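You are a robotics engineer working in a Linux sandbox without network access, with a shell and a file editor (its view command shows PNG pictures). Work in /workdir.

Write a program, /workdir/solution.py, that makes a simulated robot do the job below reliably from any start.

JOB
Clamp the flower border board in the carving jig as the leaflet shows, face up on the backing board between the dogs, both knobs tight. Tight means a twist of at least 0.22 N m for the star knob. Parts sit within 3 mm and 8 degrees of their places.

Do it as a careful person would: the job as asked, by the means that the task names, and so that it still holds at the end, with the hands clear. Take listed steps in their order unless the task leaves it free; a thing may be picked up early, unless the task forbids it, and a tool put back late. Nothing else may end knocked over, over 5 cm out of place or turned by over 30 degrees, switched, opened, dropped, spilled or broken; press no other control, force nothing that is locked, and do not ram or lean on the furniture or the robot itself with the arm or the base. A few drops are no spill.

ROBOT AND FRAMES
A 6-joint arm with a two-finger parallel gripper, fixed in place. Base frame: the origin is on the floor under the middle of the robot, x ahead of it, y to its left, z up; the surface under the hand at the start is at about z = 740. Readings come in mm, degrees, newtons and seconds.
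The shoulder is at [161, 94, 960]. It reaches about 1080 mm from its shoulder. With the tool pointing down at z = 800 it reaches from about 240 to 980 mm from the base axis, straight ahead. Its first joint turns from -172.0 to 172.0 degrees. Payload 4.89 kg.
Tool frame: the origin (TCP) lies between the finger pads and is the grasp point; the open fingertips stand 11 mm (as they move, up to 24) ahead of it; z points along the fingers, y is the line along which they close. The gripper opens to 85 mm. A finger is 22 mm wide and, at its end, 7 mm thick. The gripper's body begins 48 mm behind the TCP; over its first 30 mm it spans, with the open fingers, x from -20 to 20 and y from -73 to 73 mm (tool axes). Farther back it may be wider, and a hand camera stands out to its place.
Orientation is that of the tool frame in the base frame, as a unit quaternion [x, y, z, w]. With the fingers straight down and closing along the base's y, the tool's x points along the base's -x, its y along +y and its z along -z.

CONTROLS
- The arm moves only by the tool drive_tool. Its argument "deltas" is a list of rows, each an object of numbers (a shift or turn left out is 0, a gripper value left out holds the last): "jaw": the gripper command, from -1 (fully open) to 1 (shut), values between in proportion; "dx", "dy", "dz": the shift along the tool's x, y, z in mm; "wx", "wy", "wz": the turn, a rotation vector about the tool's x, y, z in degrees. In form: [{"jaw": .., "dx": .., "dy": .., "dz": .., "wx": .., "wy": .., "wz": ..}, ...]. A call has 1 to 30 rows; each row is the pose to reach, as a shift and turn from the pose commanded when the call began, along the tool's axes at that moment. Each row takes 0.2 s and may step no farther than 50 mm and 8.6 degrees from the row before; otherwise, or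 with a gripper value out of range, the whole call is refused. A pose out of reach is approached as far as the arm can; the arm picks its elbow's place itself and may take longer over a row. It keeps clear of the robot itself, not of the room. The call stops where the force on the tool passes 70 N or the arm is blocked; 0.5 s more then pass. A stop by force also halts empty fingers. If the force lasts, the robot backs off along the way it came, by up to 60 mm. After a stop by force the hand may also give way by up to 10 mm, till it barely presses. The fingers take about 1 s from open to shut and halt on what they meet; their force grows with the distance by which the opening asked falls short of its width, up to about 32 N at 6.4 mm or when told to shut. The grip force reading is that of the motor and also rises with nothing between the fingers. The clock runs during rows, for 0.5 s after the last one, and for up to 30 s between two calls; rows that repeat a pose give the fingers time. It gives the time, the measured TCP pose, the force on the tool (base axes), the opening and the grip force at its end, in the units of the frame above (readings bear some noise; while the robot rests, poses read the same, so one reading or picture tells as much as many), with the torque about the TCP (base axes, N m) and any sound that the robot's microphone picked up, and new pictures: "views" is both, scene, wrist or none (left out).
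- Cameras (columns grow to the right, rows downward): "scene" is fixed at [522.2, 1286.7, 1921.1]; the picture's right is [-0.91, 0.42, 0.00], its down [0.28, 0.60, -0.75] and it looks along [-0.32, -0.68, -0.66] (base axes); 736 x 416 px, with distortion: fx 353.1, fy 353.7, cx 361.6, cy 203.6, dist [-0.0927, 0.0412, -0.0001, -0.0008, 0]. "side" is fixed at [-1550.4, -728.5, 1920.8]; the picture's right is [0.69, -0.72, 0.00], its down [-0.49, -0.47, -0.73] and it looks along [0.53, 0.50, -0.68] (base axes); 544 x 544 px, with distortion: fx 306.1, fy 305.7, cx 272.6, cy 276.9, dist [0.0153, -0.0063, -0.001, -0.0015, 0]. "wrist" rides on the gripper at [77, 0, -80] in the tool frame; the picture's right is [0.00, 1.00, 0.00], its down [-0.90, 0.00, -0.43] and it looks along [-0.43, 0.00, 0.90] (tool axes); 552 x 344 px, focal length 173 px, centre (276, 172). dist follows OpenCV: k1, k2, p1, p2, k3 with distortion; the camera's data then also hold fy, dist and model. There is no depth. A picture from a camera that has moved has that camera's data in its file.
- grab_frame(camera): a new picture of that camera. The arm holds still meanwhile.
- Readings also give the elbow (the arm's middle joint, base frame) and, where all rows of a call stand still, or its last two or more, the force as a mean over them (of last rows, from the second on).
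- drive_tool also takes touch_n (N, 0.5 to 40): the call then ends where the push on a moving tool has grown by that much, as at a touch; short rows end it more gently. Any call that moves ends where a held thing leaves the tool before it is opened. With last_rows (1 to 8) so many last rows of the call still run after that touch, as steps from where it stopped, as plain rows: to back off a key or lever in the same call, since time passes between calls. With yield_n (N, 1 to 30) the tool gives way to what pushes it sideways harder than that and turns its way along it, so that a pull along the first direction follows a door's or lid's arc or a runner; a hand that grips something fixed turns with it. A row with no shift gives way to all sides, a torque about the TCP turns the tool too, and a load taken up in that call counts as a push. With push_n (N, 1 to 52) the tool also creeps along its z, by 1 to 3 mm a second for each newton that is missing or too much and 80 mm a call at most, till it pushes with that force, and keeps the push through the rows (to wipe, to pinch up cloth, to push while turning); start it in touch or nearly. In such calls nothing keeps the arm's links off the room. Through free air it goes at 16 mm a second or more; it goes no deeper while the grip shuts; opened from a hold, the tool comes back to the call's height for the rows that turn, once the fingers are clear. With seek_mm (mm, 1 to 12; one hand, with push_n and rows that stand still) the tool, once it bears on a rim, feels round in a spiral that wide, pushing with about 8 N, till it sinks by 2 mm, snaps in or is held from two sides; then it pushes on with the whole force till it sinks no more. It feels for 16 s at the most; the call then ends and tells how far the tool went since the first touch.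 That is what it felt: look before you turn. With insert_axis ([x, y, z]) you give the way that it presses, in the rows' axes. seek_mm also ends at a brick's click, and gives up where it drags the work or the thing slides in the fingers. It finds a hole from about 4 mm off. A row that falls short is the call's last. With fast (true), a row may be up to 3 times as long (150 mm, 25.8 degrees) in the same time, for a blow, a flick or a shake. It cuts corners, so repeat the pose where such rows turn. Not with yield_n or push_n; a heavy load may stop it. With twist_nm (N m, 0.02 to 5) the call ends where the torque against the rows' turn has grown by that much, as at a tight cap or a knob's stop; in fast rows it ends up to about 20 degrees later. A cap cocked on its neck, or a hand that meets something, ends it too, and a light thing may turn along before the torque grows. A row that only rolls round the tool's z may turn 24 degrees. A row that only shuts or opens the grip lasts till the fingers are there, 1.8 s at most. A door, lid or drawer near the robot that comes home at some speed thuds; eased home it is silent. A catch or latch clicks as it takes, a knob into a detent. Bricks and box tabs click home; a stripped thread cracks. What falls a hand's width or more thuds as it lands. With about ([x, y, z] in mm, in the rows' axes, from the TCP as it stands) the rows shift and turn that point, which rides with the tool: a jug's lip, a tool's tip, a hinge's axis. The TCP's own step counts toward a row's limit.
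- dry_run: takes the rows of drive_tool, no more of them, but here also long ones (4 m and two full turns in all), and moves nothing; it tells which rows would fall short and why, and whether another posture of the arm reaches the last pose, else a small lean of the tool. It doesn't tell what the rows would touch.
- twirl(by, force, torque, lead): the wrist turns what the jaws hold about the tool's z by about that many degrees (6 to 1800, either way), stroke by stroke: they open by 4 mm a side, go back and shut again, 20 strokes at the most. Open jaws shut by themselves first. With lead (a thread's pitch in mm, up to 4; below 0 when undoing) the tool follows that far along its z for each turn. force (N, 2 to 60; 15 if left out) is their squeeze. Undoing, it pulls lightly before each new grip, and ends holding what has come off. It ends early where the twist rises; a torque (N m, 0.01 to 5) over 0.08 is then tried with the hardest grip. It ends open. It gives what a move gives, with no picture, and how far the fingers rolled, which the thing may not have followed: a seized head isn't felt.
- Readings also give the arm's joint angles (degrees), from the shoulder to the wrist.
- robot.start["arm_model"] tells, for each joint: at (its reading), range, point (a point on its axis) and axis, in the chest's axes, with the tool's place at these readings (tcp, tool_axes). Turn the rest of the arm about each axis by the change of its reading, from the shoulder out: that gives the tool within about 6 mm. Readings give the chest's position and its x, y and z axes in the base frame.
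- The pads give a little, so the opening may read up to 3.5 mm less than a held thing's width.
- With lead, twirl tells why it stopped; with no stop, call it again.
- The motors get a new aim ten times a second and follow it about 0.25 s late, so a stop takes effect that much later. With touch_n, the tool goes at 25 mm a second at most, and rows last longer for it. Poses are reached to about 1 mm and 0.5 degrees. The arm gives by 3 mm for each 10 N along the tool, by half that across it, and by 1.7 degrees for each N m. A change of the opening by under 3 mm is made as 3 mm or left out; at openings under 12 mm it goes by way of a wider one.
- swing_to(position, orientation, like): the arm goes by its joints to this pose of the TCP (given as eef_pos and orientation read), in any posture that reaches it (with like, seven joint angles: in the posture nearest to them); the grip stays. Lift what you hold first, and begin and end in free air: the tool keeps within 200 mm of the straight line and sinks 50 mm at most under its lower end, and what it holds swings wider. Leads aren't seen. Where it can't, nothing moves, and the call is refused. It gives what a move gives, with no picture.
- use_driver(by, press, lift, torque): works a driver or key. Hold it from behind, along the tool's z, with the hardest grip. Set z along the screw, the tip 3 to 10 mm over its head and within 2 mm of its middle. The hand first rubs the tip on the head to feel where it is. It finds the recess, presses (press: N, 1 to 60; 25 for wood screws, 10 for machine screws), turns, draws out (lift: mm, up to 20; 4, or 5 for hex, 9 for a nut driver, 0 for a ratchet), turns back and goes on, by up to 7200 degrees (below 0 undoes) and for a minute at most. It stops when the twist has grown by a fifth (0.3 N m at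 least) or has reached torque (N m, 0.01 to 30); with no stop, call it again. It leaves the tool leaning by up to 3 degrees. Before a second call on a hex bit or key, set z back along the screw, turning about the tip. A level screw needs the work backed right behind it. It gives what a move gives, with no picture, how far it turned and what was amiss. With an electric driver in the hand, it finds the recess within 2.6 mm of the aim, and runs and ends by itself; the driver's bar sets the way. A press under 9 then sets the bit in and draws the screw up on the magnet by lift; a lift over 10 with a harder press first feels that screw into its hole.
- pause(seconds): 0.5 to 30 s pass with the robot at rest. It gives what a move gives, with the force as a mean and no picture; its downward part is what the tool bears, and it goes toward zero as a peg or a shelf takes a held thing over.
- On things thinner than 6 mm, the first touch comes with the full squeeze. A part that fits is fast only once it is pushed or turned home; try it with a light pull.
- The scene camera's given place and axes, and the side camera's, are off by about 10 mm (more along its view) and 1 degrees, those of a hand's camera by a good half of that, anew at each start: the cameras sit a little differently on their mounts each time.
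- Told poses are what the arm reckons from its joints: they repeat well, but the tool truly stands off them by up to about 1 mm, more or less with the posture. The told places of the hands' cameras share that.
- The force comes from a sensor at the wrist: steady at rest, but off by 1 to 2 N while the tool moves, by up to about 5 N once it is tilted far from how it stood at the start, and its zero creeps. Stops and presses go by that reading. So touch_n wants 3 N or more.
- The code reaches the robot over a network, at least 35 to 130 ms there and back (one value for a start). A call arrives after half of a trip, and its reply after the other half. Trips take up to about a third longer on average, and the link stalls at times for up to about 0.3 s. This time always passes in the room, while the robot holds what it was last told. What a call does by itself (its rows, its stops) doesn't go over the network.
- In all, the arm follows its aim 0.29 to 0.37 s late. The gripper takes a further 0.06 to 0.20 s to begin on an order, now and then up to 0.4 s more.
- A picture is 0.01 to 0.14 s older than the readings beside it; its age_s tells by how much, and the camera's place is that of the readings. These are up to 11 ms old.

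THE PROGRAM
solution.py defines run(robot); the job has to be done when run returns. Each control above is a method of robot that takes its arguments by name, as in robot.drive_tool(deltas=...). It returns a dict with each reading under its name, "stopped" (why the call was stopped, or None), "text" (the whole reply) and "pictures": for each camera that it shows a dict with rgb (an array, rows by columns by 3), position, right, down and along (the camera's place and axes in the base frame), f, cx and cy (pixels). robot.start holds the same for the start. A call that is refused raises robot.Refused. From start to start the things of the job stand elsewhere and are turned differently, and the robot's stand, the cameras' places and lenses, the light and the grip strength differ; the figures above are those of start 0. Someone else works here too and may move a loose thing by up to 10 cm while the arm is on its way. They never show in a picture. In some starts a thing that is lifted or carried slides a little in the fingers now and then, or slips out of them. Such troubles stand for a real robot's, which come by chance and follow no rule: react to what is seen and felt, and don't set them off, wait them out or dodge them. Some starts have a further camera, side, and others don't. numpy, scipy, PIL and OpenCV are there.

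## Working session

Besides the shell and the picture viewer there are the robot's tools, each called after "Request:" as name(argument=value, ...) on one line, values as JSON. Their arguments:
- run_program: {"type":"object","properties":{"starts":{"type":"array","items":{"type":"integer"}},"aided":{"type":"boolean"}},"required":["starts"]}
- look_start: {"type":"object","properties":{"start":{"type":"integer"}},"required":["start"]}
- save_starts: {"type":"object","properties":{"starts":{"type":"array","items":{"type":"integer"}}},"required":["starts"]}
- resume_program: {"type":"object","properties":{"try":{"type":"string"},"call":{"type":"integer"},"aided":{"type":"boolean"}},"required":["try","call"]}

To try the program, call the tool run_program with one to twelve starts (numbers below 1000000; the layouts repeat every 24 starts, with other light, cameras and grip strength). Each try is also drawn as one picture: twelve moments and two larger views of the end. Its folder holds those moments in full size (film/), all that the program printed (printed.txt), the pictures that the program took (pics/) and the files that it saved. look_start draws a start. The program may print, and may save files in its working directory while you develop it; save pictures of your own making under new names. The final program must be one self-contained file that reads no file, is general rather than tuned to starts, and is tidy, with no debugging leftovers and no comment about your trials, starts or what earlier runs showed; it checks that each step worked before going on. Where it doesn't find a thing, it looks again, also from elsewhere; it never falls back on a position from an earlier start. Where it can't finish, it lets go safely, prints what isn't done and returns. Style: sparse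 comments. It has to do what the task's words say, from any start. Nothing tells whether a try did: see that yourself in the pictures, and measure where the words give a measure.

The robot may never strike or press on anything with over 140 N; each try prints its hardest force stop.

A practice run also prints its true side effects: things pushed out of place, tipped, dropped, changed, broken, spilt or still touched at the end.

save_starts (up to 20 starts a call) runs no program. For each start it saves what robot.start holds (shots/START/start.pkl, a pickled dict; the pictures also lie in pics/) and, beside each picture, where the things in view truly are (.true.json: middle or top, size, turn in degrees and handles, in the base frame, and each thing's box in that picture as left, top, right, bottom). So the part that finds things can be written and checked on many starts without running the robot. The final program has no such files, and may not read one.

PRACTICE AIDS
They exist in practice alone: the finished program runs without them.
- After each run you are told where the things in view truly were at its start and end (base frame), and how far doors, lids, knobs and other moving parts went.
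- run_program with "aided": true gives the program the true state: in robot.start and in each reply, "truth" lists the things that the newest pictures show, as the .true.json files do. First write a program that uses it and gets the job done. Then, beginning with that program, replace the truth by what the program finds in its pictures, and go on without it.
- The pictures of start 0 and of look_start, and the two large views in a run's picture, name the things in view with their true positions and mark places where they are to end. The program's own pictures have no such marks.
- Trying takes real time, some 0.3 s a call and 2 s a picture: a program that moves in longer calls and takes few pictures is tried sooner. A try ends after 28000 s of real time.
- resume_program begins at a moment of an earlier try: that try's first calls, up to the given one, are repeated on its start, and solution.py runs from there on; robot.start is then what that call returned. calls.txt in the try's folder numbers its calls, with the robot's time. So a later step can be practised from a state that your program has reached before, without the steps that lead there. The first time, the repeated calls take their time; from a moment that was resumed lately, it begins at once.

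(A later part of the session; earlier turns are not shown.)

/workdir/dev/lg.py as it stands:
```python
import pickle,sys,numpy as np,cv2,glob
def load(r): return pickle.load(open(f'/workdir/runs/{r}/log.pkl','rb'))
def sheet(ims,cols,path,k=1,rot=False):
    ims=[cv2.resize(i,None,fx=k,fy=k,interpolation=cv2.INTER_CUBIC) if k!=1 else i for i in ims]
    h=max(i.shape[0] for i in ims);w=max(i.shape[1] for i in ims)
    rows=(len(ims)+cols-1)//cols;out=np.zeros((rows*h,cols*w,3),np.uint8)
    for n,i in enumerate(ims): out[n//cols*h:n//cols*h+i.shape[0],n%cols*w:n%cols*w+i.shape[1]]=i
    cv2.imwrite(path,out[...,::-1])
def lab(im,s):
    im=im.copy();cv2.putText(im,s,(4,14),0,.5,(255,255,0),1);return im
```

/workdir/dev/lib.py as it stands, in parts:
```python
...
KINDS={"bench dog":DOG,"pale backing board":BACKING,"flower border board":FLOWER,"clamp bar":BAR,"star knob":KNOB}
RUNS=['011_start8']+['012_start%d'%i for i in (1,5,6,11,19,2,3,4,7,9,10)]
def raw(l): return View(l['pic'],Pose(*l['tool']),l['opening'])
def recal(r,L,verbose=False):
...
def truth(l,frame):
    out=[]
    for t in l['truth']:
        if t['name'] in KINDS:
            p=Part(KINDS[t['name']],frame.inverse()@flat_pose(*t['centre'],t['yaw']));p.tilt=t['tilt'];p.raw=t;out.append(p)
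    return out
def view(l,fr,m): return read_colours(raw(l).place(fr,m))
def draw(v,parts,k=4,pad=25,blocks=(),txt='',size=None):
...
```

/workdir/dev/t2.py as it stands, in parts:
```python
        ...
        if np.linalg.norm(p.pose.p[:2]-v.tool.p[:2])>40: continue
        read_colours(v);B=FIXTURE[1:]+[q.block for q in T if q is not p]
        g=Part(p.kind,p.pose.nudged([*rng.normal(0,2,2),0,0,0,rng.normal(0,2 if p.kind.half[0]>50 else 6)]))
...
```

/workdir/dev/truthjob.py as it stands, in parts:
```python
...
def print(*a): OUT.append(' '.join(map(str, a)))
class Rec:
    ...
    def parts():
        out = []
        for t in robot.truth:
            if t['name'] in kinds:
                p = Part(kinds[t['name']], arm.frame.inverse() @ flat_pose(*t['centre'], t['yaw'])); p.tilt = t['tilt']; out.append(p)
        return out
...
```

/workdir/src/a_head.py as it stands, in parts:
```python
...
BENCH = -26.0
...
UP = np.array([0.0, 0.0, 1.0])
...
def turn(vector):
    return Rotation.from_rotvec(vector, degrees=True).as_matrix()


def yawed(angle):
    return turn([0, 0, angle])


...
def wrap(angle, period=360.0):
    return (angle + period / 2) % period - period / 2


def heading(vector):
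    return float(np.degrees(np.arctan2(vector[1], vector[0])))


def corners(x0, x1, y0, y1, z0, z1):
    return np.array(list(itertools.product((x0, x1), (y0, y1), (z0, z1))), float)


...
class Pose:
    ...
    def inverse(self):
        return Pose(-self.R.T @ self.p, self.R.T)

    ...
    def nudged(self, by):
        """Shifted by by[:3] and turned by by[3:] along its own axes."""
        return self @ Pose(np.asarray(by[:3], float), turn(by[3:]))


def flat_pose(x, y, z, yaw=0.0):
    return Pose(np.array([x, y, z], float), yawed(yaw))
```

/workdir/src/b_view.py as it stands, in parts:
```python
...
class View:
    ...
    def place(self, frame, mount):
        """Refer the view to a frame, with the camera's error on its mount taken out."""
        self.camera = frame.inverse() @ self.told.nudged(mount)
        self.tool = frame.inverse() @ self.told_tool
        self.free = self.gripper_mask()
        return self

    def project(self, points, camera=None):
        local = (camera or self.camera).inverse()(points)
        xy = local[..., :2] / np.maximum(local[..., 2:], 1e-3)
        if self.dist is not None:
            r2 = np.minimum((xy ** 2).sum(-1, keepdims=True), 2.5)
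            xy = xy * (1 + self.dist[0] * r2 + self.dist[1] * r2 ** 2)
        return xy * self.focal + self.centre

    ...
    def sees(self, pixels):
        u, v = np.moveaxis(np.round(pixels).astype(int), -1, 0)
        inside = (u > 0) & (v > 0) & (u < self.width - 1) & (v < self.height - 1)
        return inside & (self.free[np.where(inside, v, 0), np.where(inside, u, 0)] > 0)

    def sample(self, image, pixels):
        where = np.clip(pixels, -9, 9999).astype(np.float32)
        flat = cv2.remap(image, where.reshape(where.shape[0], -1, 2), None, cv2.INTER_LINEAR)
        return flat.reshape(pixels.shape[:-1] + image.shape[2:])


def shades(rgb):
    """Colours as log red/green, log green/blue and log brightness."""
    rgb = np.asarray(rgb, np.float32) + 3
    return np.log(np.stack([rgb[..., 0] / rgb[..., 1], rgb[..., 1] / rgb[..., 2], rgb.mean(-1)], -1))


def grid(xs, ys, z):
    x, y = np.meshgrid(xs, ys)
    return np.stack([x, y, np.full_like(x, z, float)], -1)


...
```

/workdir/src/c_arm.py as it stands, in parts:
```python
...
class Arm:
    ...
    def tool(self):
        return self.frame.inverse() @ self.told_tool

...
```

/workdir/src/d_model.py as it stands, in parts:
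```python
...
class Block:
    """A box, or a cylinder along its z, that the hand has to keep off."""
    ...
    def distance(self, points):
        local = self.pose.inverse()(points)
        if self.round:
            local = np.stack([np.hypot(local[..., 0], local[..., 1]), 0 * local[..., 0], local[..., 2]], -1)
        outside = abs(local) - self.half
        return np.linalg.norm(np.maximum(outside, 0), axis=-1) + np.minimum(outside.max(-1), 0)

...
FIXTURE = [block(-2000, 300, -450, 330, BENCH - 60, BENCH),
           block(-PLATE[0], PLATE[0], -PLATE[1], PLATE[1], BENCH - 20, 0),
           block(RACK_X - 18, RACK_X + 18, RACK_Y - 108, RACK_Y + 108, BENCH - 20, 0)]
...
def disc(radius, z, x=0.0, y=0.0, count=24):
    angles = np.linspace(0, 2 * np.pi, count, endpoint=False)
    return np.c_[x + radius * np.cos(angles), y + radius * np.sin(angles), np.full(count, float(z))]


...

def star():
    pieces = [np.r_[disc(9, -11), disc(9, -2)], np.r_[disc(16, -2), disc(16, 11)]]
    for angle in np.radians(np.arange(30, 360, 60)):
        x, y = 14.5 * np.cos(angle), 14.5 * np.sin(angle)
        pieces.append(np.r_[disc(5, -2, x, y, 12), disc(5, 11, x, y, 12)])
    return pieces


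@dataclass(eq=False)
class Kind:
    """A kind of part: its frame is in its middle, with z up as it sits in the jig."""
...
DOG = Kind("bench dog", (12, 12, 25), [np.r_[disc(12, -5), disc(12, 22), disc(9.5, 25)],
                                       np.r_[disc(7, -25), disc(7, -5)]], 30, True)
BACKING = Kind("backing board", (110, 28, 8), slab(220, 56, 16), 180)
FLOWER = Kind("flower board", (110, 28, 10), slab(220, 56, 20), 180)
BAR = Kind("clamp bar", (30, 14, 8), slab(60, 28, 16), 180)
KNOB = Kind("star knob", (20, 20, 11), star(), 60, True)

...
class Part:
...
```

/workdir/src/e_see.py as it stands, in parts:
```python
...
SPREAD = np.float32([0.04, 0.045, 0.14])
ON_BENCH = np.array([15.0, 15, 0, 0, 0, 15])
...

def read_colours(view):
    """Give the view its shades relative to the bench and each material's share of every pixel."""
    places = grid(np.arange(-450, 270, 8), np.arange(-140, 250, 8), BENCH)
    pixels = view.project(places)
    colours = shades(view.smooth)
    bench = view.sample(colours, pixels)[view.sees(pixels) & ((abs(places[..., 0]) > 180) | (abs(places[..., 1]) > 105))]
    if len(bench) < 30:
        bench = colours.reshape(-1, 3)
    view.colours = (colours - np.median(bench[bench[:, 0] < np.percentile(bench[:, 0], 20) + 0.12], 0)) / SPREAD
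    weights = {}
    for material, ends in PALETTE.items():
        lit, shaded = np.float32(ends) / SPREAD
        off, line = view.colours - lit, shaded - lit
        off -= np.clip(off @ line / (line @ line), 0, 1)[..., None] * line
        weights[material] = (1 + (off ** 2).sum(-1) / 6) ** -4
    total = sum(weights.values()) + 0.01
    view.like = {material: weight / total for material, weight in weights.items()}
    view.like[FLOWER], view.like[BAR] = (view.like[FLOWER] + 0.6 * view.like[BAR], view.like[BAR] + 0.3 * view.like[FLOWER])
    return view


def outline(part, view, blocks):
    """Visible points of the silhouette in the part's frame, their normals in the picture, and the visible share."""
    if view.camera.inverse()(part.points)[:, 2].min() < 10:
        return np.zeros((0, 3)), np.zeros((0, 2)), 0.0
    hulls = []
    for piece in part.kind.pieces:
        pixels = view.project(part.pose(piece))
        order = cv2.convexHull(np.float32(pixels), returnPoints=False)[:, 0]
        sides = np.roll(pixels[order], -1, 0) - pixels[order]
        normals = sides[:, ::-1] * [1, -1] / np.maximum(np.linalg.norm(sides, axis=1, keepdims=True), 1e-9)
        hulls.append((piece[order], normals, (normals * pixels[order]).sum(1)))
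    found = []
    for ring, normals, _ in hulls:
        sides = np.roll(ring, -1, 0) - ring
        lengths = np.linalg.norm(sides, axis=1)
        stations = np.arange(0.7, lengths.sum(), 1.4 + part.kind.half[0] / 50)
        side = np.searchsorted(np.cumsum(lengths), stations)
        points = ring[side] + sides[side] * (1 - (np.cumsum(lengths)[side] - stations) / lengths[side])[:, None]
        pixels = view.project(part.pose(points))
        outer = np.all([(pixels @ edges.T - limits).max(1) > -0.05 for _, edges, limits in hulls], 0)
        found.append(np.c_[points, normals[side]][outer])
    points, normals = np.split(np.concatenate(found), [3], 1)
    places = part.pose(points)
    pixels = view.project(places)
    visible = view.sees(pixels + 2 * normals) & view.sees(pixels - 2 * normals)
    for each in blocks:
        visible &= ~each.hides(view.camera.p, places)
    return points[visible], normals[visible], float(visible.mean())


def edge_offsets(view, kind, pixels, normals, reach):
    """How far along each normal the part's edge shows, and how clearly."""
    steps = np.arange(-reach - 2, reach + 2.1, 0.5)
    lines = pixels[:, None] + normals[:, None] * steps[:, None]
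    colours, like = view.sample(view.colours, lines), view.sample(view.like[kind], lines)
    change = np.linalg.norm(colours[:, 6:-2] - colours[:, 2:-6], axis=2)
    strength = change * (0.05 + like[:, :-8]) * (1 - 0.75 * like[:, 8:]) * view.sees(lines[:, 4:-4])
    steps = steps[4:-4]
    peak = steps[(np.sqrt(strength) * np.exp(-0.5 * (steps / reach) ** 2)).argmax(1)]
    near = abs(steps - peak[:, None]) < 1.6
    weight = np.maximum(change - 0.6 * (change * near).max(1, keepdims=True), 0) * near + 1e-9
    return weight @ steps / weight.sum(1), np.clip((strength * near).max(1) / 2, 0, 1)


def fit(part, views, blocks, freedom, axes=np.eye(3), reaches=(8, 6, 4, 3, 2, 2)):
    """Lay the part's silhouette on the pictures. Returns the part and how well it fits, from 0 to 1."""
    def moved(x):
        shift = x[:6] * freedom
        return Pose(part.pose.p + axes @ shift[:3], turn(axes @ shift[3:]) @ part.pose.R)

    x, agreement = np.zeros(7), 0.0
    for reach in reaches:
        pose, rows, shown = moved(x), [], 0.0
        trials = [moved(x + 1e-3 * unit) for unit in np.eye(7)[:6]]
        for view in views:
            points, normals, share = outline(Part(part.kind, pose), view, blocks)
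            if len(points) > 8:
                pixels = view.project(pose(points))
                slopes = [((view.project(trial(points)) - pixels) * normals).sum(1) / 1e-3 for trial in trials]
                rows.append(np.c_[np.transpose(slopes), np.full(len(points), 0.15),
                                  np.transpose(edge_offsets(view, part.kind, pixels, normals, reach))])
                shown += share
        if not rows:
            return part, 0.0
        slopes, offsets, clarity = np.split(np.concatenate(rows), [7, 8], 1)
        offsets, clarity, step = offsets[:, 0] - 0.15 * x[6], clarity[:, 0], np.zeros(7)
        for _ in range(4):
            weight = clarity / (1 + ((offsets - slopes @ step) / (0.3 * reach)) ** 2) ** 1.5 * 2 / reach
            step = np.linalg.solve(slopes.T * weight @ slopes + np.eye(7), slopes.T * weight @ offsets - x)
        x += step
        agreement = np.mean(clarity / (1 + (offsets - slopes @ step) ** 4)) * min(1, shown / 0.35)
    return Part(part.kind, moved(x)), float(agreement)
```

View /workdir/v/a.png

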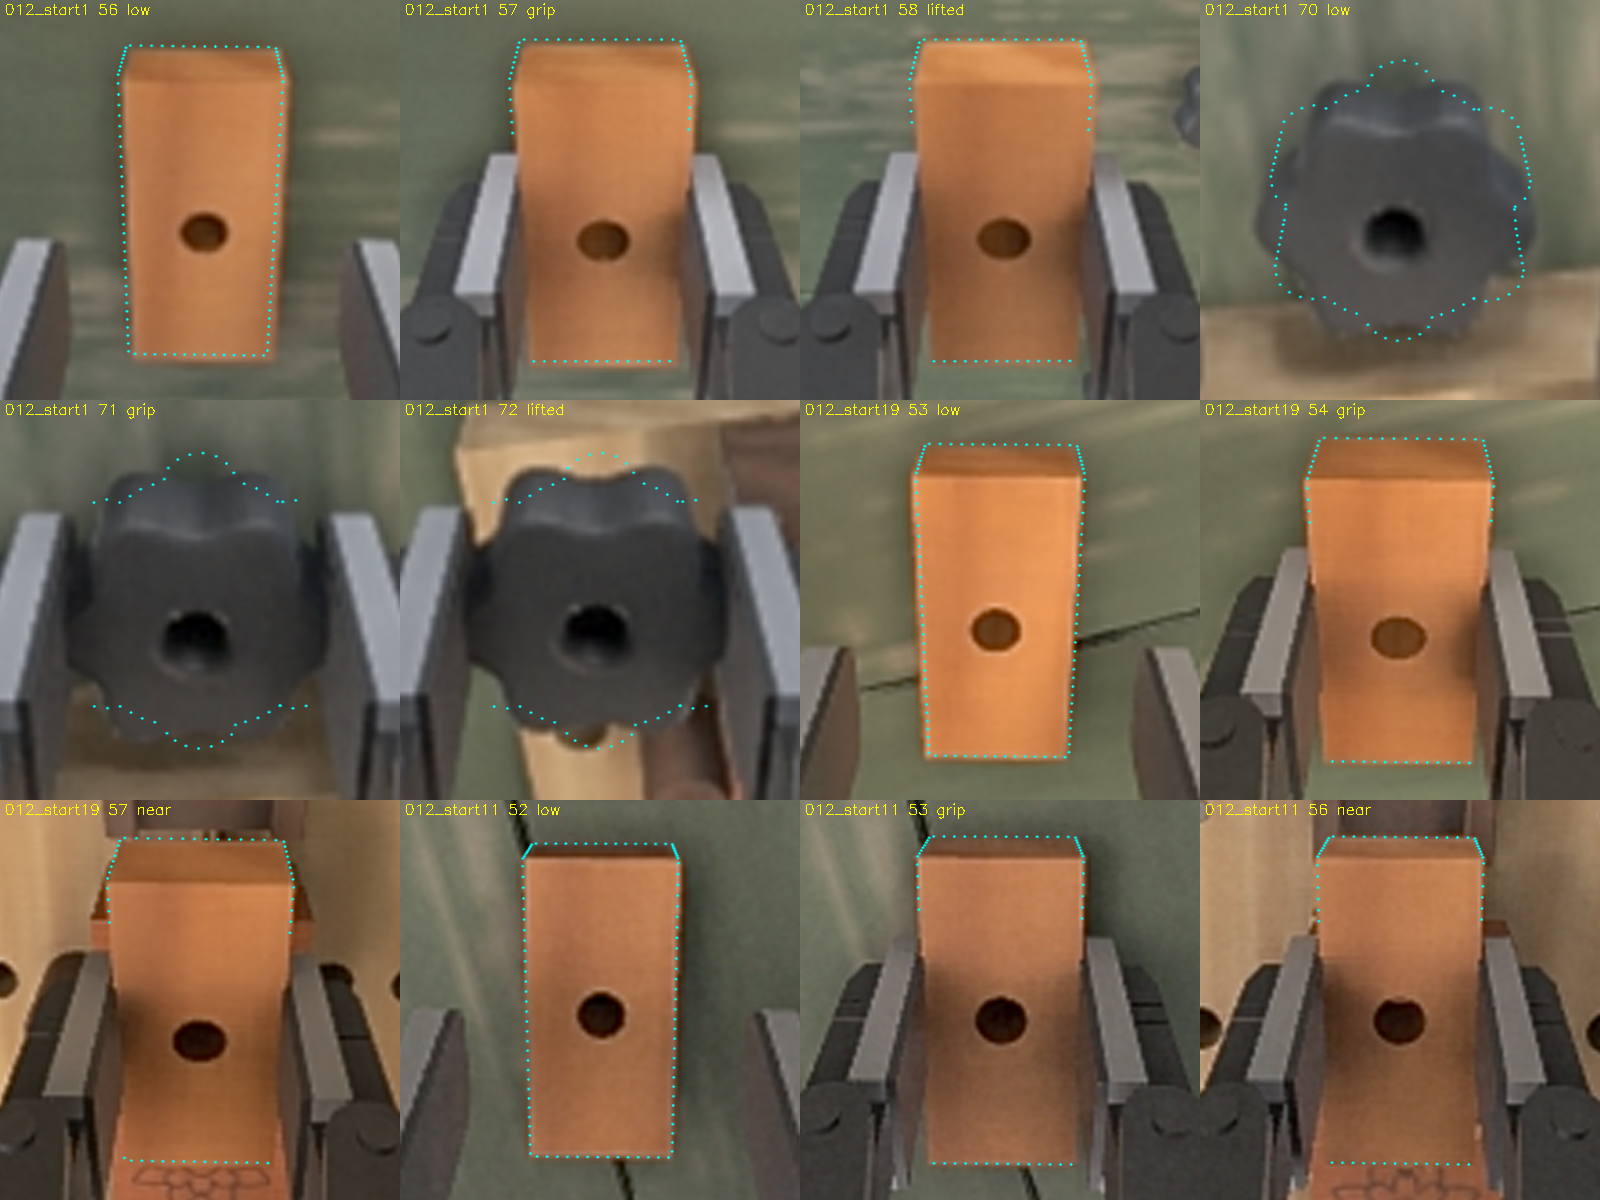

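```bash
cd /workdir && python - <<'E'
s=open('src/d_model.py').read()
a=s.index('def star():'); b=s.index('@dataclass(eq=False)\nclass Kind')
s=s[:a]+'''def star(inner=16.5, lobe=6.0, outer=19.3, low=-2):
    pieces = [np.r_[disc(9, -11), disc(9, low)], np.r_[disc(inner, low), disc(inner, 11)]]
    for x, y, _ in disc(outer - lobe, 0, count=6):
        pieces.append(np.r_[disc(lobe, low, x, y, 12), disc(lobe, 11, x, y, 12)])
    return pieces


'''+s[b:]
open('src/d_model.py','w').write(s)
s=open('src/e_see.py').read()
s=s.replace('''    colours, like = view.sample(view.colours, lines), view.sample(view.like[kind], lines)
    change = np.linalg.norm(colours[:, 6:-2] - colours[:, 2:-6], axis=2)
''','''    colours, like = view.sample(view.smooth, lines), view.sample(view.like[kind], lines)
    change = colours[:, 6:-2] - colours[:, 2:-6]
    change = np.linalg.norm(change - 0.5 * change.mean(2, keepdims=True), axis=2)
    change *= 25 / (20 + colours.mean((1, 2)))[:, None]
''').replace("np.full(len(points), 0.15)","np.full(len(points), 0.2)").replace("0.15 * x[6]","0.2 * x[6]")
open('src/e_see.py','w').write(s)
E
cd dev && python t2.py hover,low,placed && cat > t4.py <<'E'
from lib import *
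D=[]
for r in RUNS:
    L=load(r);fr,m=recal(r,L)
    for i,l in enumerate(L):
        if l['tag']=='low' and l['kind']=='star knob':
            T=truth(l,fr);v=view(l,fr,m);p=min([p for p in T if p.kind is KNOB],key=lambda p:np.linalg.norm(p.pose.p[:2]-v.tool.p[:2]))
            if p.tilt<1 and np.linalg.norm(p.pose.p[:2]-v.tool.p[:2])<30: D.append((v,p,FIXTURE[1:]+[q.block for q in T if q is not p]))
D=D[::2]
def ev(x):
    KNOB.pieces=star(*x);e=[]
    for v,p,B in D:
        f,q=fit(p,[v],B,ON_BENCH,reaches=(3,2));P,N,_=outline(f,v,B);o,c=edge_offsets(v,KNOB,v.project(f.pose(P)),N,2)
        e.append([np.sum(c*np.minimum(o**2,2))/c.sum(),(v.tool.R.T@(f.pose.p-p.pose.p))[0],q])
    return np.mean(e,0)
x=np.array([16.5,6,19.3,-2])
for st in (1,.5,.25):
    for j in range(4):
        c=[x+st*d*np.eye(4)[j] for d in(-1,0,1)];x=min(c,key=lambda y:ev(y)[0])
    print(x,ev(x))
E
python t4.py
```

```text
('backing board', 'hover') 17 mean [ 0.13 -0.08  0.05  0.99  0.01] sd [0.47 0.41 0.31] max [0.98 0.92 0.52] minq 0.79
('backing board', 'low') 16 mean [-0.07  0.03  0.08  0.99  0.01] sd [0.39 0.41 0.31] max [0.77 0.75 0.54] minq 0.98
('backing board', 'placed') 10 mean [ 0.04  0.16 -0.01  0.99  0.01] sd [0.52 0.35 0.25] max [1.08 0.61 0.44] minq 0.98
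('bench dog', 'hover') 103 mean [0.61 0.08 0.   0.97 0.01] sd [0.45 0.48 0.  ] max [1.47 1.8  0.  ] minq 0.86
('bench dog', 'low') 103 mean [0.45 0.09 0.   0.94 0.01] sd [0.45 0.47 0.  ] max [1.31 1.84 0.  ] minq 0.83
('bench dog', 'placed') 102 mean [0.64 0.11 0.   0.96 0.01] sd [0.51 0.54 0.  ] max [1.57 1.72 0.  ] minq 0.83
('clamp bar', 'hover') 15 mean [-1.15  0.19  0.06  0.93  0.01] sd [1.27 0.7  0.31] max [3.73 1.63 0.56] minq 0.84
('clamp bar', 'low') 14 mean [-0.73  0.29 -0.01  0.96  0.01] sd [1.5  0.72 0.26] max [5.88 1.87 0.39] minq 0.74
('clamp bar', 'placed') 12 mean [-1.73  0.17  0.08  0.86  0.01] sd [2.   0.22 0.18] max [4.68 0.49 0.46] minq 0.78
('flower board', 'hover') 11 mean [-0.35  0.29  0.1   1.    0.01] sd [0.59 0.38 0.33] max [1.62 0.78 0.57] minq 0.99
('flower board', 'low') 10 mean [-0.29  0.37  0.1   0.99  0.01] sd [0.52 0.42 0.33] max [1.2  0.88 0.56] minq 0.96
('flower board', 'placed') 6 mean [-0.36  0.12  0.25  0.99  0.01] sd [0.62 0.48 0.33] max [1.59 0.74 0.63] minq 0.98
('star knob', 'hover') 33 mean [ 0.74 -0.14  0.58  0.91  0.01] sd [0.54 0.49 0.68] max [1.51 1.34 2.44] minq 0.74
('star knob', 'low') 32 mean [ 0.88 -0.11 -0.18  0.88  0.01] sd [0.56 0.45 0.72] max [2.06 1.16 1.93] minq 0.79
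('star knob', 'placed') 11 mean [0.3  0.11 0.12 0.94 0.01] sd [0.6  0.76 0.29] max [1.07 1.46 0.77] minq 0.92
11
[15.5  6.  19.3 -2. ] [0.25 0.89 0.9 ]
[16.   5.5 19.3 -2. ] [0.23 0.92 0.91]
[16.   5.5 19.3 -2. ] [0.23 0.92 0.91]
```

```bash
cd /workdir && python - <<'E'
s=open('src/d_model.py').read()
a=s.index('def star('); b=s.index('@dataclass(eq=False)\nclass Kind')
s=s[:a]+'''def star(inner=16, lobe=5.5, outer=19.3, low=-2, top=10):
    pieces = [np.r_[disc(9, -11), disc(9, 11)], np.r_[disc(inner, low), disc(inner, top)]]
    for x, y, _ in disc(outer - lobe, 0, count=6):
        pieces.append(np.r_[disc(lobe, low, x, y, 12), disc(lobe, top, x, y, 12)])
    return pieces


'''+s[b:]
open('src/d_model.py','w').write(s)
s=open('src/e_see.py').read()
s=s.replace('''    hulls = []
    for piece in part.kind.pieces:
''','''    pieces, hulls = part.kind.pieces, []
    if not part.kind.round:
        upper = abs(part.pose.R[2]).argmax()
        pieces = pieces + [pieces[0][pieces[0][:, upper] * part.pose.R[2, upper] > 0]]
    for piece in pieces:
''').replace('''        found.append(np.c_[points, normals[side]][outer])
''','''        found.append(np.c_[points, normals[side]][outer | (not part.kind.round)])
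''')
open('src/e_see.py','w').write(s)
E
cd dev && python t2.py hover,low,placed | grep -v dog; sed -i 's/^x=np.array.*/x=np.array([16,5.5,19.3,-2,10])/; s/range(4)/range(5)/; s/np.eye(4)/np.eye(5)/' t4.py; python t4.py
```

```text
('backing board', 'hover') 17 mean [ 0.12 -0.08  0.05  0.99  0.01] sd [0.47 0.41 0.31] max [0.97 0.92 0.52] minq 0.79
('backing board', 'low') 16 mean [-0.07  0.03  0.08  0.99  0.01] sd [0.39 0.41 0.31] max [0.79 0.75 0.54] minq 0.98
('backing board', 'placed') 10 mean [ 0.03  0.16 -0.01  0.99  0.01] sd [0.53 0.35 0.25] max [1.07 0.61 0.44] minq 0.98
('clamp bar', 'hover') 15 mean [0.01 0.2  0.05 0.94 0.01] sd [0.45 0.69 0.28] max [0.84 1.61 0.51] minq 0.91
('clamp bar', 'low') 14 mean [-0.2   0.28 -0.01  0.97  0.01] sd [0.45 0.71 0.26] max [1.09 1.83 0.39] minq 0.90
('clamp bar', 'placed') 12 mean [0.41 0.17 0.1  0.92 0.01] sd [0.79 0.22 0.17] max [1.55 0.49 0.42] minq 0.89
('flower board', 'hover') 11 mean [-0.35  0.29  0.1   1.    0.01] sd [0.59 0.38 0.33] max [1.63 0.78 0.57] minq 0.99
('flower board', 'low') 10 mean [-0.29  0.37  0.1   0.99  0.01] sd [0.52 0.42 0.33] max [1.21 0.88 0.56] minq 0.96
('flower board', 'placed') 6 mean [-0.36  0.12  0.25  0.99  0.01] sd [0.63 0.48 0.33] max [1.6  0.74 0.63] minq 0.98
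('star knob', 'hover') 33 mean [ 0.44 -0.11  0.67  0.91  0.01] sd [0.53 0.5  0.82] max [1.26 1.42 2.47] minq 0.72
('star knob', 'low') 32 mean [ 0.5  -0.06  0.02  0.9   0.01] sd [0.56 0.47 0.53] max [1.74 1.21 1.04] minq 0.79
('star knob', 'placed') 11 mean [-0.07  0.09 -0.03  0.97  0.01] sd [0.61 0.76 0.28] max [1.15 1.49 0.51] minq 0.94
0
[16.   6.5 19.3 -2.  10. ] [0.25 0.53 0.91]
[16.   6.5 19.3 -2.  10. ] [0.25 0.53 0.91]
[16.    6.25 19.55 -1.75 10.  ] [0.22 0.56 0.92]
```

```bash
cd /workdir && python - <<'E'
s=open('src/d_model.py').read()
a=s.index('def star('); b=s.index('@dataclass(eq=False)\nclass Kind')
s=s[:a]+'''def star():
    lobes = [np.r_[disc(6, -2, x, y, 12), disc(6, 10, x, y, 12)] for x, y, _ in disc(13.4, 0, count=6)]
    return [np.r_[disc(9, -11), disc(9, 11)], np.r_[disc(16, -2), disc(16, 10)], *lobes]


'''+s[b:]
open('src/d_model.py','w').write(s)
E
cd dev && cat > t5.py <<'E'
from lib import *
E={};ims=[]
for r in RUNS[:6]:
    L=load(r);fr,m=recal(r,L)
    for i,l in enumerate(L):
        if l['tag'] not in ('grip','lifted','over','near'): continue
        T=truth(l,fr);v=view(l,fr,m);k=KINDS[l['kind']];nom=Pose(*l['nominal'])
        g=Part(k,v.tool@nom);p=min([p for p in T if p.kind is k],key=lambda p:np.linalg.norm(p.pose.p-g.pose.p))
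        f,q=fit(g,[v],[],np.array([2,.5,3,0,3,1.]),v.tool.R,(6,4,3,2,2))
        d=v.tool.R.T@(f.pose.p-g.pose.p);a=v.tool.R.T@Rotation.from_matrix(f.pose.R@g.pose.R.T).as_rotvec(degrees=True)
        tr=v.tool.R.T@(p.pose.p-g.pose.p)
        if l['tag']=='grip': d0,a0=d,a
        if np.linalg.norm(tr)>2.5 or np.linalg.norm(d-d0)>2 or abs(a-a0)[1]>2.5 or q<.6:
            print(r,i,l['tag'],k.name,'true',tr,p.tilt,'fit',d-d0,(a-a0)[1].round(1),'q %.2f'%q);ims.append(draw(v,[f,g],txt=f'{r} {i}',size=70 if k.half[0]<50 else 150))
        else: E.setdefault(k.name,[]).append([d[0],d[2],a[1],(d-d0)[0],(d-d0)[2],(a-a0)[1],q])
for k,e in sorted(E.items()):
    e=np.array(e);print(k,len(e),'mean',e.mean(0),'sd',e.std(0),'minq %.2f'%e[:,-1].min())
if ims: sheet(ims[:16],4,'../v/a.png')
E
python t5.py
```

```text
011_start8 11 grip bench dog true [0.   0.25 0.  ] 0 fit [0. 0. 0.] 0.0 q 0.55
011_start8 19 lifted bench dog true [-0.07  0.17  0.19] 0 fit [0.24 0.16 0.79] 3.0 q 0.84
011_start8 20 over bench dog true [-0.33 -0.58 -0.07] 0 fit [-0.5   0.05  1.67] 3.4 q 0.99
011_start8 21 near bench dog true [0.01 0.19 0.21] 0 fit [0.04 0.01 1.14] 3.3 q 0.83
011_start8 26 lifted bench dog true [-0.05  0.45 -0.01] 0 fit [-0.38  0.12  1.53] 3.5 q 0.85
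011_start8 27 over bench dog true [-0.18  0.26 -0.14] 0 fit [-0.12  0.11  1.61] 3.6 q 0.80
011_start8 28 near bench dog true [ 0.19 -0.27 -0.16] 0 fit [1.52 0.09 1.01] 6.5 q 0.79
011_start8 40 lifted backing board true [ 0.52  0.1  -0.3 ] 0 fit [-1.52  0.06  0.02] -0.3 q 0.20
012_start1 11 grip bench dog true [-0.   -1.08 -0.  ] 0 fit [0. 0. 0.] 0.0 q 0.53
012_start1 18 grip bench dog true [-0.   -0.96 -0.01] 0 fit [0. 0. 0.] 0.0 q 0.56
012_start1 25 grip bench dog true [ 0.71 -0.75  0.  ] 0 fit [0. 0. 0.] 0.0 q 0.48
012_start1 32 grip bench dog true [0.   0.14 0.  ] 0 fit [0. 0. 0.] 0.0 q 0.57
012_start1 44 lifted backing board true [-0.42  0.03 -0.1 ] 0 fit [-0.76  0.19 -0.18] 0.0 q 0.23
012_start5 11 grip bench dog true [-0.71  0.01  0.  ] 0 fit [0. 0. 0.] 0.0 q 0.52
012_start5 14 near bench dog true [-0.15  0.29 -0.3 ] 0 fit [ 2.51  0.4  -0.88] 4.8 q 0.80
012_start5 18 grip bench dog true [-0.    0.25 -0.  ] 0 fit [0. 0. 0.] 0.0 q 0.57
012_start5 21 near bench dog true [-0.42  0.14  0.  ] 0 fit [1.24 0.   0.13] 4.3 q 0.87
012_start5 25 grip bench dog true [0.   0.09 0.  ] 0 fit [0. 0. 0.] 0.0 q 0.50
012_start5 28 near bench dog true [-0.64  0.16 -0.1 ] 0 fit [ 1.82  0.04 -0.03] 4.3 q 0.84
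012_start5 33 lifted bench dog true [ 0.09  0.35 -0.08] 0 fit [0.12 0.21 1.3 ] 4.4 q 0.77
012_start5 34 over bench dog true [-0.02 -0.15  0.1 ] 0 fit [-0.37  0.06  1.6 ] 2.9 q 0.97
012_start5 35 near bench dog true [-0.2  -0.15  0.26] 0 fit [1.93 0.17 0.84] 7.2 q 0.81
012_start6 11 grip bench dog true [-0.    0.08 -0.  ] 0 fit [0. 0. 0.] 0.0 q 0.59
012_start6 14 near bench dog true [ 0.85 -0.18 -0.1 ] 0 fit [1.58 0.34 0.09] 4.1 q 0.80
012_start6 25 grip bench dog true [-0.   -0.09 -0.  ] 0 fit [0. 0. 0.] 0.0 q 0.49
012_start6 33 lifted bench dog true [-0.23 -0.39 -0.35] 0 fit [0.1  0.13 0.91] 4.5 q 0.79
012_start6 34 over bench dog true [-0.48  0.18  0.11] 0 fit [-0.7   0.06  1.46] 3.4 q 0.97
012_start6 35 near bench dog true [ 0.29 -0.04 -0.15] 0 fit [ 1.31 -0.14  0.7 ] 6.8 q 0.80
012_start6 40 lifted backing board true [ 0.12  0.22 -0.4 ] 0 fit [-0.3  -0.08 -0.02] -0.0 q 0.22
012_start6 48 over flower board true [-0.36 -0.25 -0.49] 1 fit [-3.94 -0.75  0.25] 0.1 q 0.90
012_start6 49 near flower board true [-0.96  0.34 -0.2 ] 1 fit [-3.94 -0.77 -0.09] -0.0 q 0.88
012_start6 73 over star knob true [ 0.13 -0.17  4.3 ] 0 fit [1.21 0.16 3.95] 0.7 q 0.99
012_start11 11 grip bench dog true [-0.    0.13 -0.  ] 0 fit [0. 0. 0.] 0.0 q 0.49
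012_start11 18 grip bench dog true [ 0.   -0.14 -0.  ] 0 fit [0. 0. 0.] 0.0 q 0.58
012_start11 26 lifted bench dog true [-0.76 -0.24 -0.16] 0 fit [-0.49  0.02  1.22] 3.0 q 0.82
012_start11 27 over bench dog true [-0.59  0.01  0.07] 0 fit [-0.4  -0.09  0.91] 3.6 q 0.88
012_start11 28 near bench dog true [-0.34  0.04 -0.79] 0 fit [-0.29  0.02  1.14] 4.1 q 0.82
012_start19 11 grip bench dog true [-0.   0.1 -0. ] 0 fit [0. 0. 0.] 0.0 q 0.55
012_start19 18 grip bench dog true [ 0.   -0.15 -0.  ] 0 fit [0. 0. 0.] 0.0 q 0.55
012_start19 25 grip bench dog true [-0.    0.25 -0.  ] 0 fit [0. 0. 0.] 0.0 q 0.59
012_start19 34 over bench dog true [ 90.4  -26.64 100.06] 0 fit [-0.17  0.19 -0.67] -0.3 q 0.06
012_start19 41 lifted backing board true [-0.73  0.67 -0.1 ] 0 fit [0.09 0.1  0.21] -0.0 q 0.29
012_start19 42 over backing board true [-0.38 -0.07  4.1 ] 0 fit [0.96 0.34 3.94] -0.2 q 0.88
backing board 19 mean [ 0.87 -0.3  -0.08 -0.11  0.08 -0.02  0.88] sd [0.53 0.36 0.1  0.29 0.17 0.05 0.08] minq 0.73
bench dog 60 mean [-0.1   0.25 -0.08  0.07  0.04  0.33  0.84] sd [0.33 0.55 1.1  0.21 0.33 0.48 0.08] minq 0.62
clamp bar 48 mean [ 0.12 -0.46  0.04  0.15 -0.02  0.05  0.85] sd [0.52 0.39 0.22 0.42 0.26 0.2  0.09] minq 0.62
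flower board 22 mean [ 0.52 -0.09 -0.04 -0.12  0.14 -0.01  0.91] sd [1.04 0.33 0.08 0.36 0.23 0.05 0.05] minq 0.83
star knob 39 mean [-0.04 -0.   -0.53  0.1  -0.17  0.32  0.94] sd [0.53 0.54 0.35 0.37 0.34 0.35 0.05] minq 0.77
```

```bash
cd /workdir && python - <<'E'
s=open('src/e_see.py').read()
a=s.index('def read_colours'); b=s.index('    weights = {}')
s=s[:a]+'''def bench_colour(view, usual=None):
    places = grid(np.arange(-450, 270, 8), np.arange(-140, 220, 8), BENCH)
    pixels = view.project(places)
    bare = view.sees(pixels) & ((abs(places[..., 0]) > 180) | (abs(places[..., 1]) > 105))
    colours = shades(view.sample(view.smooth, pixels))[bare]
    if usual is not None:
        colours = colours[(abs(colours - usual) < [0.1, 0.08, 0.5]).all(1)]
    return np.median(colours, 0) if len(colours) > 60 else usual


def read_colours(view, usual):
    """Give the view each material's share of every pixel."""
    colours = (shades(view.smooth) - np.float32(bench_colour(view, usual))) / SPREAD
'''+s[b:].replace('view.colours - lit','colours - lit')
s=s.replace('''        pose, rows, shown = moved(x), [], 0.0
''','''        pose, rows, fills, shown = moved(x), [], [], 0.0
''').replace('''                shown += share
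''','''                fills.append(view.sample(view.like[part.kind], view.project(pose(points * 0.7))[None])[0])
                shown += share
''').replace('''        agreement = np.mean(clarity / (1 + (offsets - slopes @ step) ** 4)) * min(1, shown / 0.35)
''','''        agreement = (np.mean(clarity / (1 + (offsets - slopes @ step) ** 4))
                     * min(1, shown / 0.35) * min(1, np.concatenate(fills).mean() / 0.55))
''')
s+='''

def rests(kind):
    """Ways in which a part can lie on a level top, the right way up first."""
    side, end, over = turn([90, 0, 0]), turn([0, 90, 0]), turn([180, 0, 0])
    return [np.eye(3)] + {DOG: [end, over], KNOB: [end, over], BAR: [side, end]}.get(kind, [side])


def level(places, parts):
    """Height of the broad top that a thing at these places would lie on."""
    heights = np.full(places.shape[:-1], BENCH)
    for each in FIXTURE[1:3] + [part.block for part in parts if part.kind in (BACKING, FLOWER)]:
        inside = (abs(each.pose.inverse()(places * [1, 1, 0] + UP * each.pose.p[2])[..., :2]) < each.half[:2]).all(-1)
        heights[inside] = np.maximum(heights[inside], each.pose.p[2] + each.half[2])
    return heights


def search(kind, views, known, rest, lift=0.0, count=4, step=2):
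    """Rough poses where the pictures may show a part of this kind, other than the known parts."""
    shape = np.concatenate(kind.pieces) @ rest.T
    places = grid(np.arange(-520, 300, step), np.arange(-280, 270, step), 0)
    places[..., 2] = level(places, known) + lift
    alike = [part.points for part in known if part.kind is kind or (kind is BAR and part.kind is FLOWER and part.bottom < -20)]
    alike += [corners(end * 134, end * 158, -21, 21, 0, 42) for end in (-1, 1) if kind is DOG]
    total, seen = np.zeros((2, *places.shape[:2]), np.float32)
    for view in views:
        like = view.like[kind].copy()
        for points in alike:
            if view.camera.inverse()(points)[:, 2].min() > 10:
                cv2.fillConvexPoly(like, cv2.convexHull(np.int32(np.round(view.project(points)))), 0)
        pixels = view.project(places + UP * 0.8 * np.ptp(shape[:, 2]))
        total += view.sample(like, pixels) * view.sees(pixels)
        seen += view.sees(pixels)
    evidence = total / np.maximum(seen, 1)
    middle = int(np.linalg.norm(shape[:, :2], axis=1).max() / step) + 6
    best, best_yaw = np.zeros((2, *seen.shape), np.float32)
    for yaw in range(0, kind.period if rest[2, 2] ** 2 > 0.5 else 360, 4 if kind.half[0] > 50 else 15):
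        inside = np.zeros((2 * middle + 1,) * 2, np.float32)
        for piece in kind.pieces:
            cells = (piece @ (yawed(yaw) @ rest).T)[:, :2] / step + middle
            cv2.fillConvexPoly(inside, cv2.convexHull(np.int32(np.round(cells))), 1)
        ring = cv2.dilate(inside, np.ones((9, 9))) - cv2.dilate(inside, np.ones((3, 3)))
        score = cv2.filter2D(evidence, -1, inside / inside.sum() - 0.8 * ring / ring.sum())
        best_yaw[score > best] = yaw
        best = np.maximum(best, score)
    found = []
    while len(found) < count and best.max() > 0.2:
        row, column = np.unravel_index(best.argmax(), best.shape)
        found.append(Part(kind, Pose(places[row, column] - UP * shape[:, 2].min(), yawed(best_yaw[row, column]) @ rest)))
        cv2.circle(best, (int(column), int(row)), int(kind.half[0] / step), 0, -1)
    return found


def rosette_side(board, view):
    """Above 0 if the carved rosette, paler than the drawn ones, shows at the board's +x end."""
    def paleness(end):
        pixels = view.project(board.pose(grid(end * np.arange(52, 80, 2), np.arange(-14, 15, 2), 10)))
        return shades(view.sample(view.smooth, pixels))[view.sees(pixels)] @ [-2, 0, 1]

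    ahead, behind = paleness(1), paleness(-1)
    return np.median(ahead) - np.median(behind) if min(len(ahead), len(behind)) > 80 else 0.0


def leaflet_blocks(views):
    """The leaflet that leans back behind the jig, found by the line where it meets the bench."""
    places = grid(np.arange(-330, 280, 4), np.arange(-100, -300, -2), BENCH)
    foot = []
    for view in views:
        pixels = view.project(places)
        paper = cv2.erode(view.sample(view.like["paper"], pixels) * view.sees(pixels), np.ones((3, 3))) > 0.5
        bench = view.sample(view.like["bench"] + view.like["worn bench"], pixels) * view.sees(pixels) > 0.5
        foot += [places[row, column] for column, row in enumerate(paper.argmax(0))
                 if row > 5 and bench[row - 5, column]]
    best, blocks = 15, []
    for yaw in range(-40, 41):
        local = np.reshape(foot, (-1, 3)) @ yawed(yaw)
        near = abs(local[:, 1, None] - local[:, 1]) < 4
        if len(foot) and near.sum(1).max() > best:
            best, (x, y, z) = near.sum(1).max(), np.median(local[near[near.sum(1).argmax()]], 0)
            pose = Pose(yawed(yaw) @ [x, y + 2, z], yawed(yaw) @ turn([35, 0, 0]))
            blocks = [Block(pose.nudged([0, -20, 165, 0, 0, 0]), (330, 20, 165))]
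    return blocks
'''
open('src/e_see.py','w').write(s)
s=open('dev/lib.py').read()
s=s.replace("def view(l,fr,m): return read_colours(raw(l).place(fr,m))","""USUAL=[None]
def view(l,fr,m): return read_colours(raw(l).place(fr,m),USUAL[0])
def setup(r):
    L=load(r);fr,m=recal(r,L);USUAL[0]=bench_colour(raw([l for l in L if l['tag']=='survey'][0]).place(fr,m));return L,fr,m""")
open('dev/lib.py','w').write(s)
E
cd dev && sed -i 's/L=load(r);fr,m=recal(r,L)/L,fr,m=setup(r)/; s/read_colours(v);/read_colours(v,USUAL[0]);/' t2.py t5.py && cat > t6.py <<'E'
from lib import *
for r in RUNS:
    L,fr,m=setup(r);V=[view(l,fr,m) for l in L[7:9]]
    T=truth(L[7],fr);T+=[p for p in truth(L[8],fr) if all(np.linalg.norm(p.pose.p-q.pose.p)>3 for q in T)]
    known=[p for p in T if p.kind is DOG];t=time.process_time();out=[]
    for k in (BACKING,FLOWER,BAR,KNOB,DOG):
        C=sorted([fit(c,V,FIXTURE[1:]+[p.block for p in known],ON_BENCH) for c in search(k,V,known,np.eye(3))],key=lambda c:-c[1]);s=k.name[:4]+':'
        for f,q in C:
            p=min([p for p in T if p.kind is k],key=lambda p:np.linalg.norm(p.pose.p-f.pose.p));e=np.linalg.norm(p.pose.p-f.pose.p)
            if e<6:
                s+=' %.2f/%.1f/%.0f'%(q,e,wrap(heading(f.pose.R[:,0])-heading(p.pose.R[:,0]),k.period));known.append(f)
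                if k is FLOWER: s+=' ros %s'%np.array([rosette_side(p,v) for v in V])
            else: s+=' [%.2f]'%q
        out.append(s)
    print(r,' '.join(out),'%.1fs'%(time.process_time()-t))
    b=leaflet_blocks(V);tl=[t for t in L[7]['truth'] if 'leaf' in t['name']]
    for t in tl:
        P=fr.inverse()@flat_pose(*t['centre'],t['yaw'])
        if P.p[0]>-300 and b: print('     leaflet yaw',heading(b[0].pose.R[:,0]),round(heading(P.R[:,0])),'foot',np.array([b[0].distance(P([[x,y*t['size'][1]/2,z*t['size'][2]/2]]))[0] for x in(-200,200) for y,z in ((1,-1),(-1,-1),(1,1),(-1,1))]))
E
python t6.py
```

```text
011_start8 back: 0.86/1.7/1 [0.47] [0.26] [0.12] flow: 0.90/0.8/1 ros [-0.48 -0.48] [0.36] [0.30] clam: 0.96/0.6/0 0.94/0.7/0 [0.31] [0.28] star: 0.95/0.7/1 0.92/0.5/-1 [0.52] [0.37] benc: [0.17] [0.16] [0.05] 0.9s
     leaflet yaw -2.0 178 foot [115.98   2.18  -2.76 154.11 115.29   2.99  -3.25 154.81]
012_start1 back: 0.95/1.2/-0 [0.54] [0.31] [0.04] flow: 0.92/1.6/0 ros [-0.52 -0.55] [0.39] [0.37] clam: 0.97/2.3/1 0.95/1.8/1 [0.28] [0.27] star: 0.99/1.2/-1 0.84/1.4/3 [0.34] [0.21] benc: 0.8s
     leaflet yaw 0.0 180 foot [115.14   3.33  -3.15 154.95 114.37   4.27  -2.37 155.73]
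012_start5 back: 0.92/1.3/0 [0.51] [0.36] [0.04] flow: 0.87/0.4/-0 ros [-0.54 -0.5 ] [0.37] [0.36] clam: 0.92/0.2/-0 0.90/1.2/-0 [0.24] [0.22] star: 0.93/0.3/1 0.90/0.5/1 [0.54] [0.26] benc: [0.13] [0.10] [0.08] [0.04] 0.9s
     leaflet yaw -9.999999999999998 170 foot [116.2    2.06  -3.02 153.89 115.85   2.48  -3.27 154.24]
012_start6 back: 0.94/1.1/-0 [0.57] [0.42] [0.11] flow: 0.84/1.3/0 ros [-0.33 -0.41] [0.30] [0.28] clam: 0.95/1.2/0 0.79/0.7/0 [0.48] [0.28] star: 0.92/1.4/0 0.91/2.2/-3 [0.28] [0.19] benc: 0.8s
     leaflet yaw 1.0 -178 foot [113.33   5.19  -1.33 156.74 119.38  -1.31  -0.13 150.69]
012_start11 back: 0.97/1.1/0 [0.56] [0.43] flow: 0.79/1.3/-0 ros [-0.51 -0.48] [0.36] [0.31] clam: 0.93/0.8/1 0.90/0.8/-1 [0.32] [0.28] star: 0.96/1.3/0 0.85/1.0/-1 [0.36] [0.33] benc: 0.8s
     leaflet yaw 1.0 -179 foot [115.79   2.57  -3.36 154.31 115.92   2.41  -3.26 154.17]
012_start19 back: 0.83/0.8/0 [0.44] [0.29] [0.14] flow: 0.82/0.7/0 ros [-0.65 -0.55] [0.43] [0.32] clam: 0.87/0.6/0 0.85/0.8/-1 [0.30] [0.24] star: 1.00/1.1/0 0.79/0.4/-0 [0.58] [0.39] benc: [0.11] [0.04] [0.03] [0.03] 0.9s
     leaflet yaw -1.0 179 foot [116.22   2.09  -3.14 153.88 115.17   3.35  -3.18 154.92]
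012_start2 back: 0.80/1.0/0 [0.43] [0.31] [0.14] flow: 0.94/1.1/0 ros [-0.57 -0.52] [0.42] [0.32] clam: 0.96/1.4/-0 0.89/1.2/0 [0.32] [0.27] star: 0.95/1.9/-1 0.91/0.5/-1 [0.50] [0.26] benc: [0.06] [0.05] 0.9s
     leaflet yaw 4.0 -176 foot [115.     3.35  -3.   155.09 115.08   3.25  -3.09 155.01]
012_start3 back: 0.80/0.4/-0 [0.40] [0.26] [0.03] flow: 0.93/0.3/0 ros [-0.63 -0.58] [0.37] [0.34] clam: 0.90/0.8/-0 0.83/0.4/0 [0.33] [0.17] star: 0.94/0.4/-0 0.86/0.6/4 [0.39] [0.20] benc: [0.04] [0.04] 0.9s
     leaflet yaw -19.0 161 foot [114.59   4.04  -2.59 155.51 114.87   3.69  -2.88 155.22]
012_start4 back: 0.89/0.7/-0 [0.39] [0.22] [0.16] flow: 0.86/0.8/0 ros [-0.54 -0.48] [0.35] [0.34] clam: 0.91/0.5/-1 0.82/1.3/0 [0.44] [0.25] star: 0.94/1.2/1 0.82/0.3/0 [0.42] [0.38] benc: [0.11] [0.06] [0.04] [0.04] 0.9s
     leaflet yaw -6.000000000000001 174 foot [114.31   4.21  -2.32 155.78 114.93   3.47  -2.93 155.17]
012_start7 back: 0.89/0.9/0 [0.52] [0.36] flow: 0.94/0.7/-0 ros [-0.51 -0.45] [0.41] [0.41] clam: 0.94/0.7/0 0.89/1.2/-0 [0.32] [0.25] star: 0.94/0.5/-1 0.93/1.4/-0 [0.57] [0.33] benc: [0.22] [0.14] [0.09] [0.08] 0.9s
     leaflet yaw 2.0 -178 foot [115.82   2.63  -3.55 154.27 115.66   2.84  -3.66 154.44]
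012_start9 back: 0.97/1.3/-0 [0.55] [0.37] flow: 0.87/0.8/0 ros [-0.46 -0.46] [0.47] [0.36] [0.04] clam: 0.97/0.6/-0 0.92/1.1/-0 [0.27] [0.24] star: 0.88/1.4/1 0.85/0.8/-1 [0.43] [0.33] benc: [0.12] [0.09] [0.05] 0.9s
     leaflet yaw -18.0 163 foot [111.66   7.61   0.33 158.41 117.25   0.84  -2.43 152.82]
012_start10 back: 0.98/0.8/0 [0.53] [0.53] [0.04] flow: 0.84/0.5/0 ros [-0.42 -0.5 ] [0.42] [0.33] clam: 0.93/0.8/1 0.84/0.7/-0 [0.40] [0.32] star: 0.93/0.7/-0 0.89/0.4/2 [0.47] [0.37] benc: 0.9s
     leaflet yaw -8.0 173 foot [112.2    6.62  -0.21 157.87 117.85   0.23  -1.34 152.22]
```

```bash
cd /workdir/dev && cat > t7.py <<'E'
from lib import *
ims=[]
for r in RUNS[5:]:
    L,fr,m=setup(r);S=[i for i,l in enumerate(L) if l['tag']=='survey'][::2];done=[]
    for i in S[::-1][:1]+([S[1]] if r.endswith('19') else []):
        V=[view(l,fr,m) for l in L[i:i+2]]
        T=truth(L[i],fr);T+=[p for p in truth(L[i+1],fr) if all(np.linalg.norm(p.pose.p-q.pose.p)>3 for q in T)]
        known=[p for p in T if p.tilt<3];B=FIXTURE[1:]+[p.block for p in known];n=0
        for p in T:
            if p.tilt<3 or p.pose.p[2]<-60 or any(np.linalg.norm(p.pose.p-d)<3 for d in done): continue
            n+=1;done.append(p.pose.p)
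            if p.kind is DOG and len(ims)>8 and n>1: continue
            C=[]
            for j,rest in enumerate(rests(p.kind)):
                for c in search(p.kind,V,known,rest,count=6):
                    f,q=fit(c,V,B,ON_BENCH);f2,q2=fit(f,V,B,ANYHOW,reaches=(4,3,2,2));C.append((q2,q,j,f2))
            C.sort(key=lambda c:-c[0]);near=[c for c in C if np.linalg.norm(c[3].pose.p-p.pose.p)<25]
            false=[c[0] for c in C if all(np.linalg.norm(c[3].pose.p-o.pose.p)>25 for o in T if o.kind is p.kind)]
            print(r,i,p.kind.name,p.pose.p.round(),p.tilt,[(c[2],round(c[1],2),round(c[0],2),round(np.linalg.norm(c[3].pose.p-p.pose.p),1).item(),round(np.degrees(np.arccos(c[3].pose.R[2,2])))) for c in near[:3]],'false %.2f'%max(false+[0]))
            v=min(V,key=lambda v:np.linalg.norm(v.camera.p-p.pose.p))
            ims.append(draw(v,[near[0][3] if near else p],blocks=B,txt=f'{r} {p.tilt}'))
sheet(ims[:20],5,'../v/a.png',.8)
E
python t7.py
```

```text
012_start19 66 bench dog [ 182. -113.  -14.] 90 [(1, 0.85, 0.83, 1.6, 94), (1, 0.83, 0.82, 2.7, 98), (1, 0.84, 0.81, 1.4, 93)] false 0.20
012_start2 180 backing board [14.  3. 43.] 19 [(0, 0.55, 0.94, 1.5, 20)] false 0.56
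012_start2 180 bench dog [ -60. -152.  -14.] 90 [(1, 0.98, 0.98, 1.4, 89), (1, 0.98, 0.98, 1.4, 89), (2, 0.39, 0.89, 16.8, 159)] false 0.49
012_start2 180 bench dog [  11. -168.  -14.] 90 [(1, 0.8, 0.88, 6.5, 97), (2, 0.37, 0.88, 14.4, 156), (1, 0.78, 0.88, 6.6, 97)] false 0.49
012_start2 180 star knob [-178. -130.  -11.] 51 [(1, 0.86, 0.87, 5.1, 90), (0, 0.65, 0.75, 3.5, 18), (2, 0.65, 0.67, 8.5, 174)] false 0.69
012_start2 180 star knob [-118.  -65.   11.] 180 [(0, 0.65, 0.97, 7.2, 2), (2, 0.96, 0.97, 1.5, 178), (1, 0.47, 0.66, 6.2, 97)] false 0.69
012_start3 211 bench dog [-108. -129.  -14.] 90 [] false 0.33
012_start3 211 bench dog [-114. -212.  -14.] 90 [(1, 0.93, 0.94, 1.7, 92), (1, 0.93, 0.94, 1.8, 92), (1, 0.64, 0.68, 16.3, 96)] false 0.33
012_start9 169 bench dog [-127.  -73.   12.] 90 [] false 0.47
012_start9 169 star knob [78. 22. 51.] 47 [(1, 0.51, 0.65, 4.1, 90), (2, 0.3, 0.31, 24.3, 172), (0, 0.31, 0.3, 22.5, 1)] false 0.75
012_start9 169 star knob [ 88. -12.  53.] 90 [(1, 0.79, 0.8, 2.3, 89), (2, 0.27, 0.38, 3.0, 171), (0, 0.35, 0.38, 4.2, 11)] false 0.75
012_start10 165 backing board [-4. -3. 23.] 8 [] false 0.16
012_start10 165 flower board [ 4. -8. 40.] 8 [(0, 0.7, 0.82, 12.8, 15), (1, 0.35, 0.52, 23.6, 78)] false 0.51
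012_start10 165 clamp bar [103.  -1.  66.] 49 [] false 0.64
012_start10 165 clamp bar [-134.   -1.   65.] 53 [] false 0.64
```

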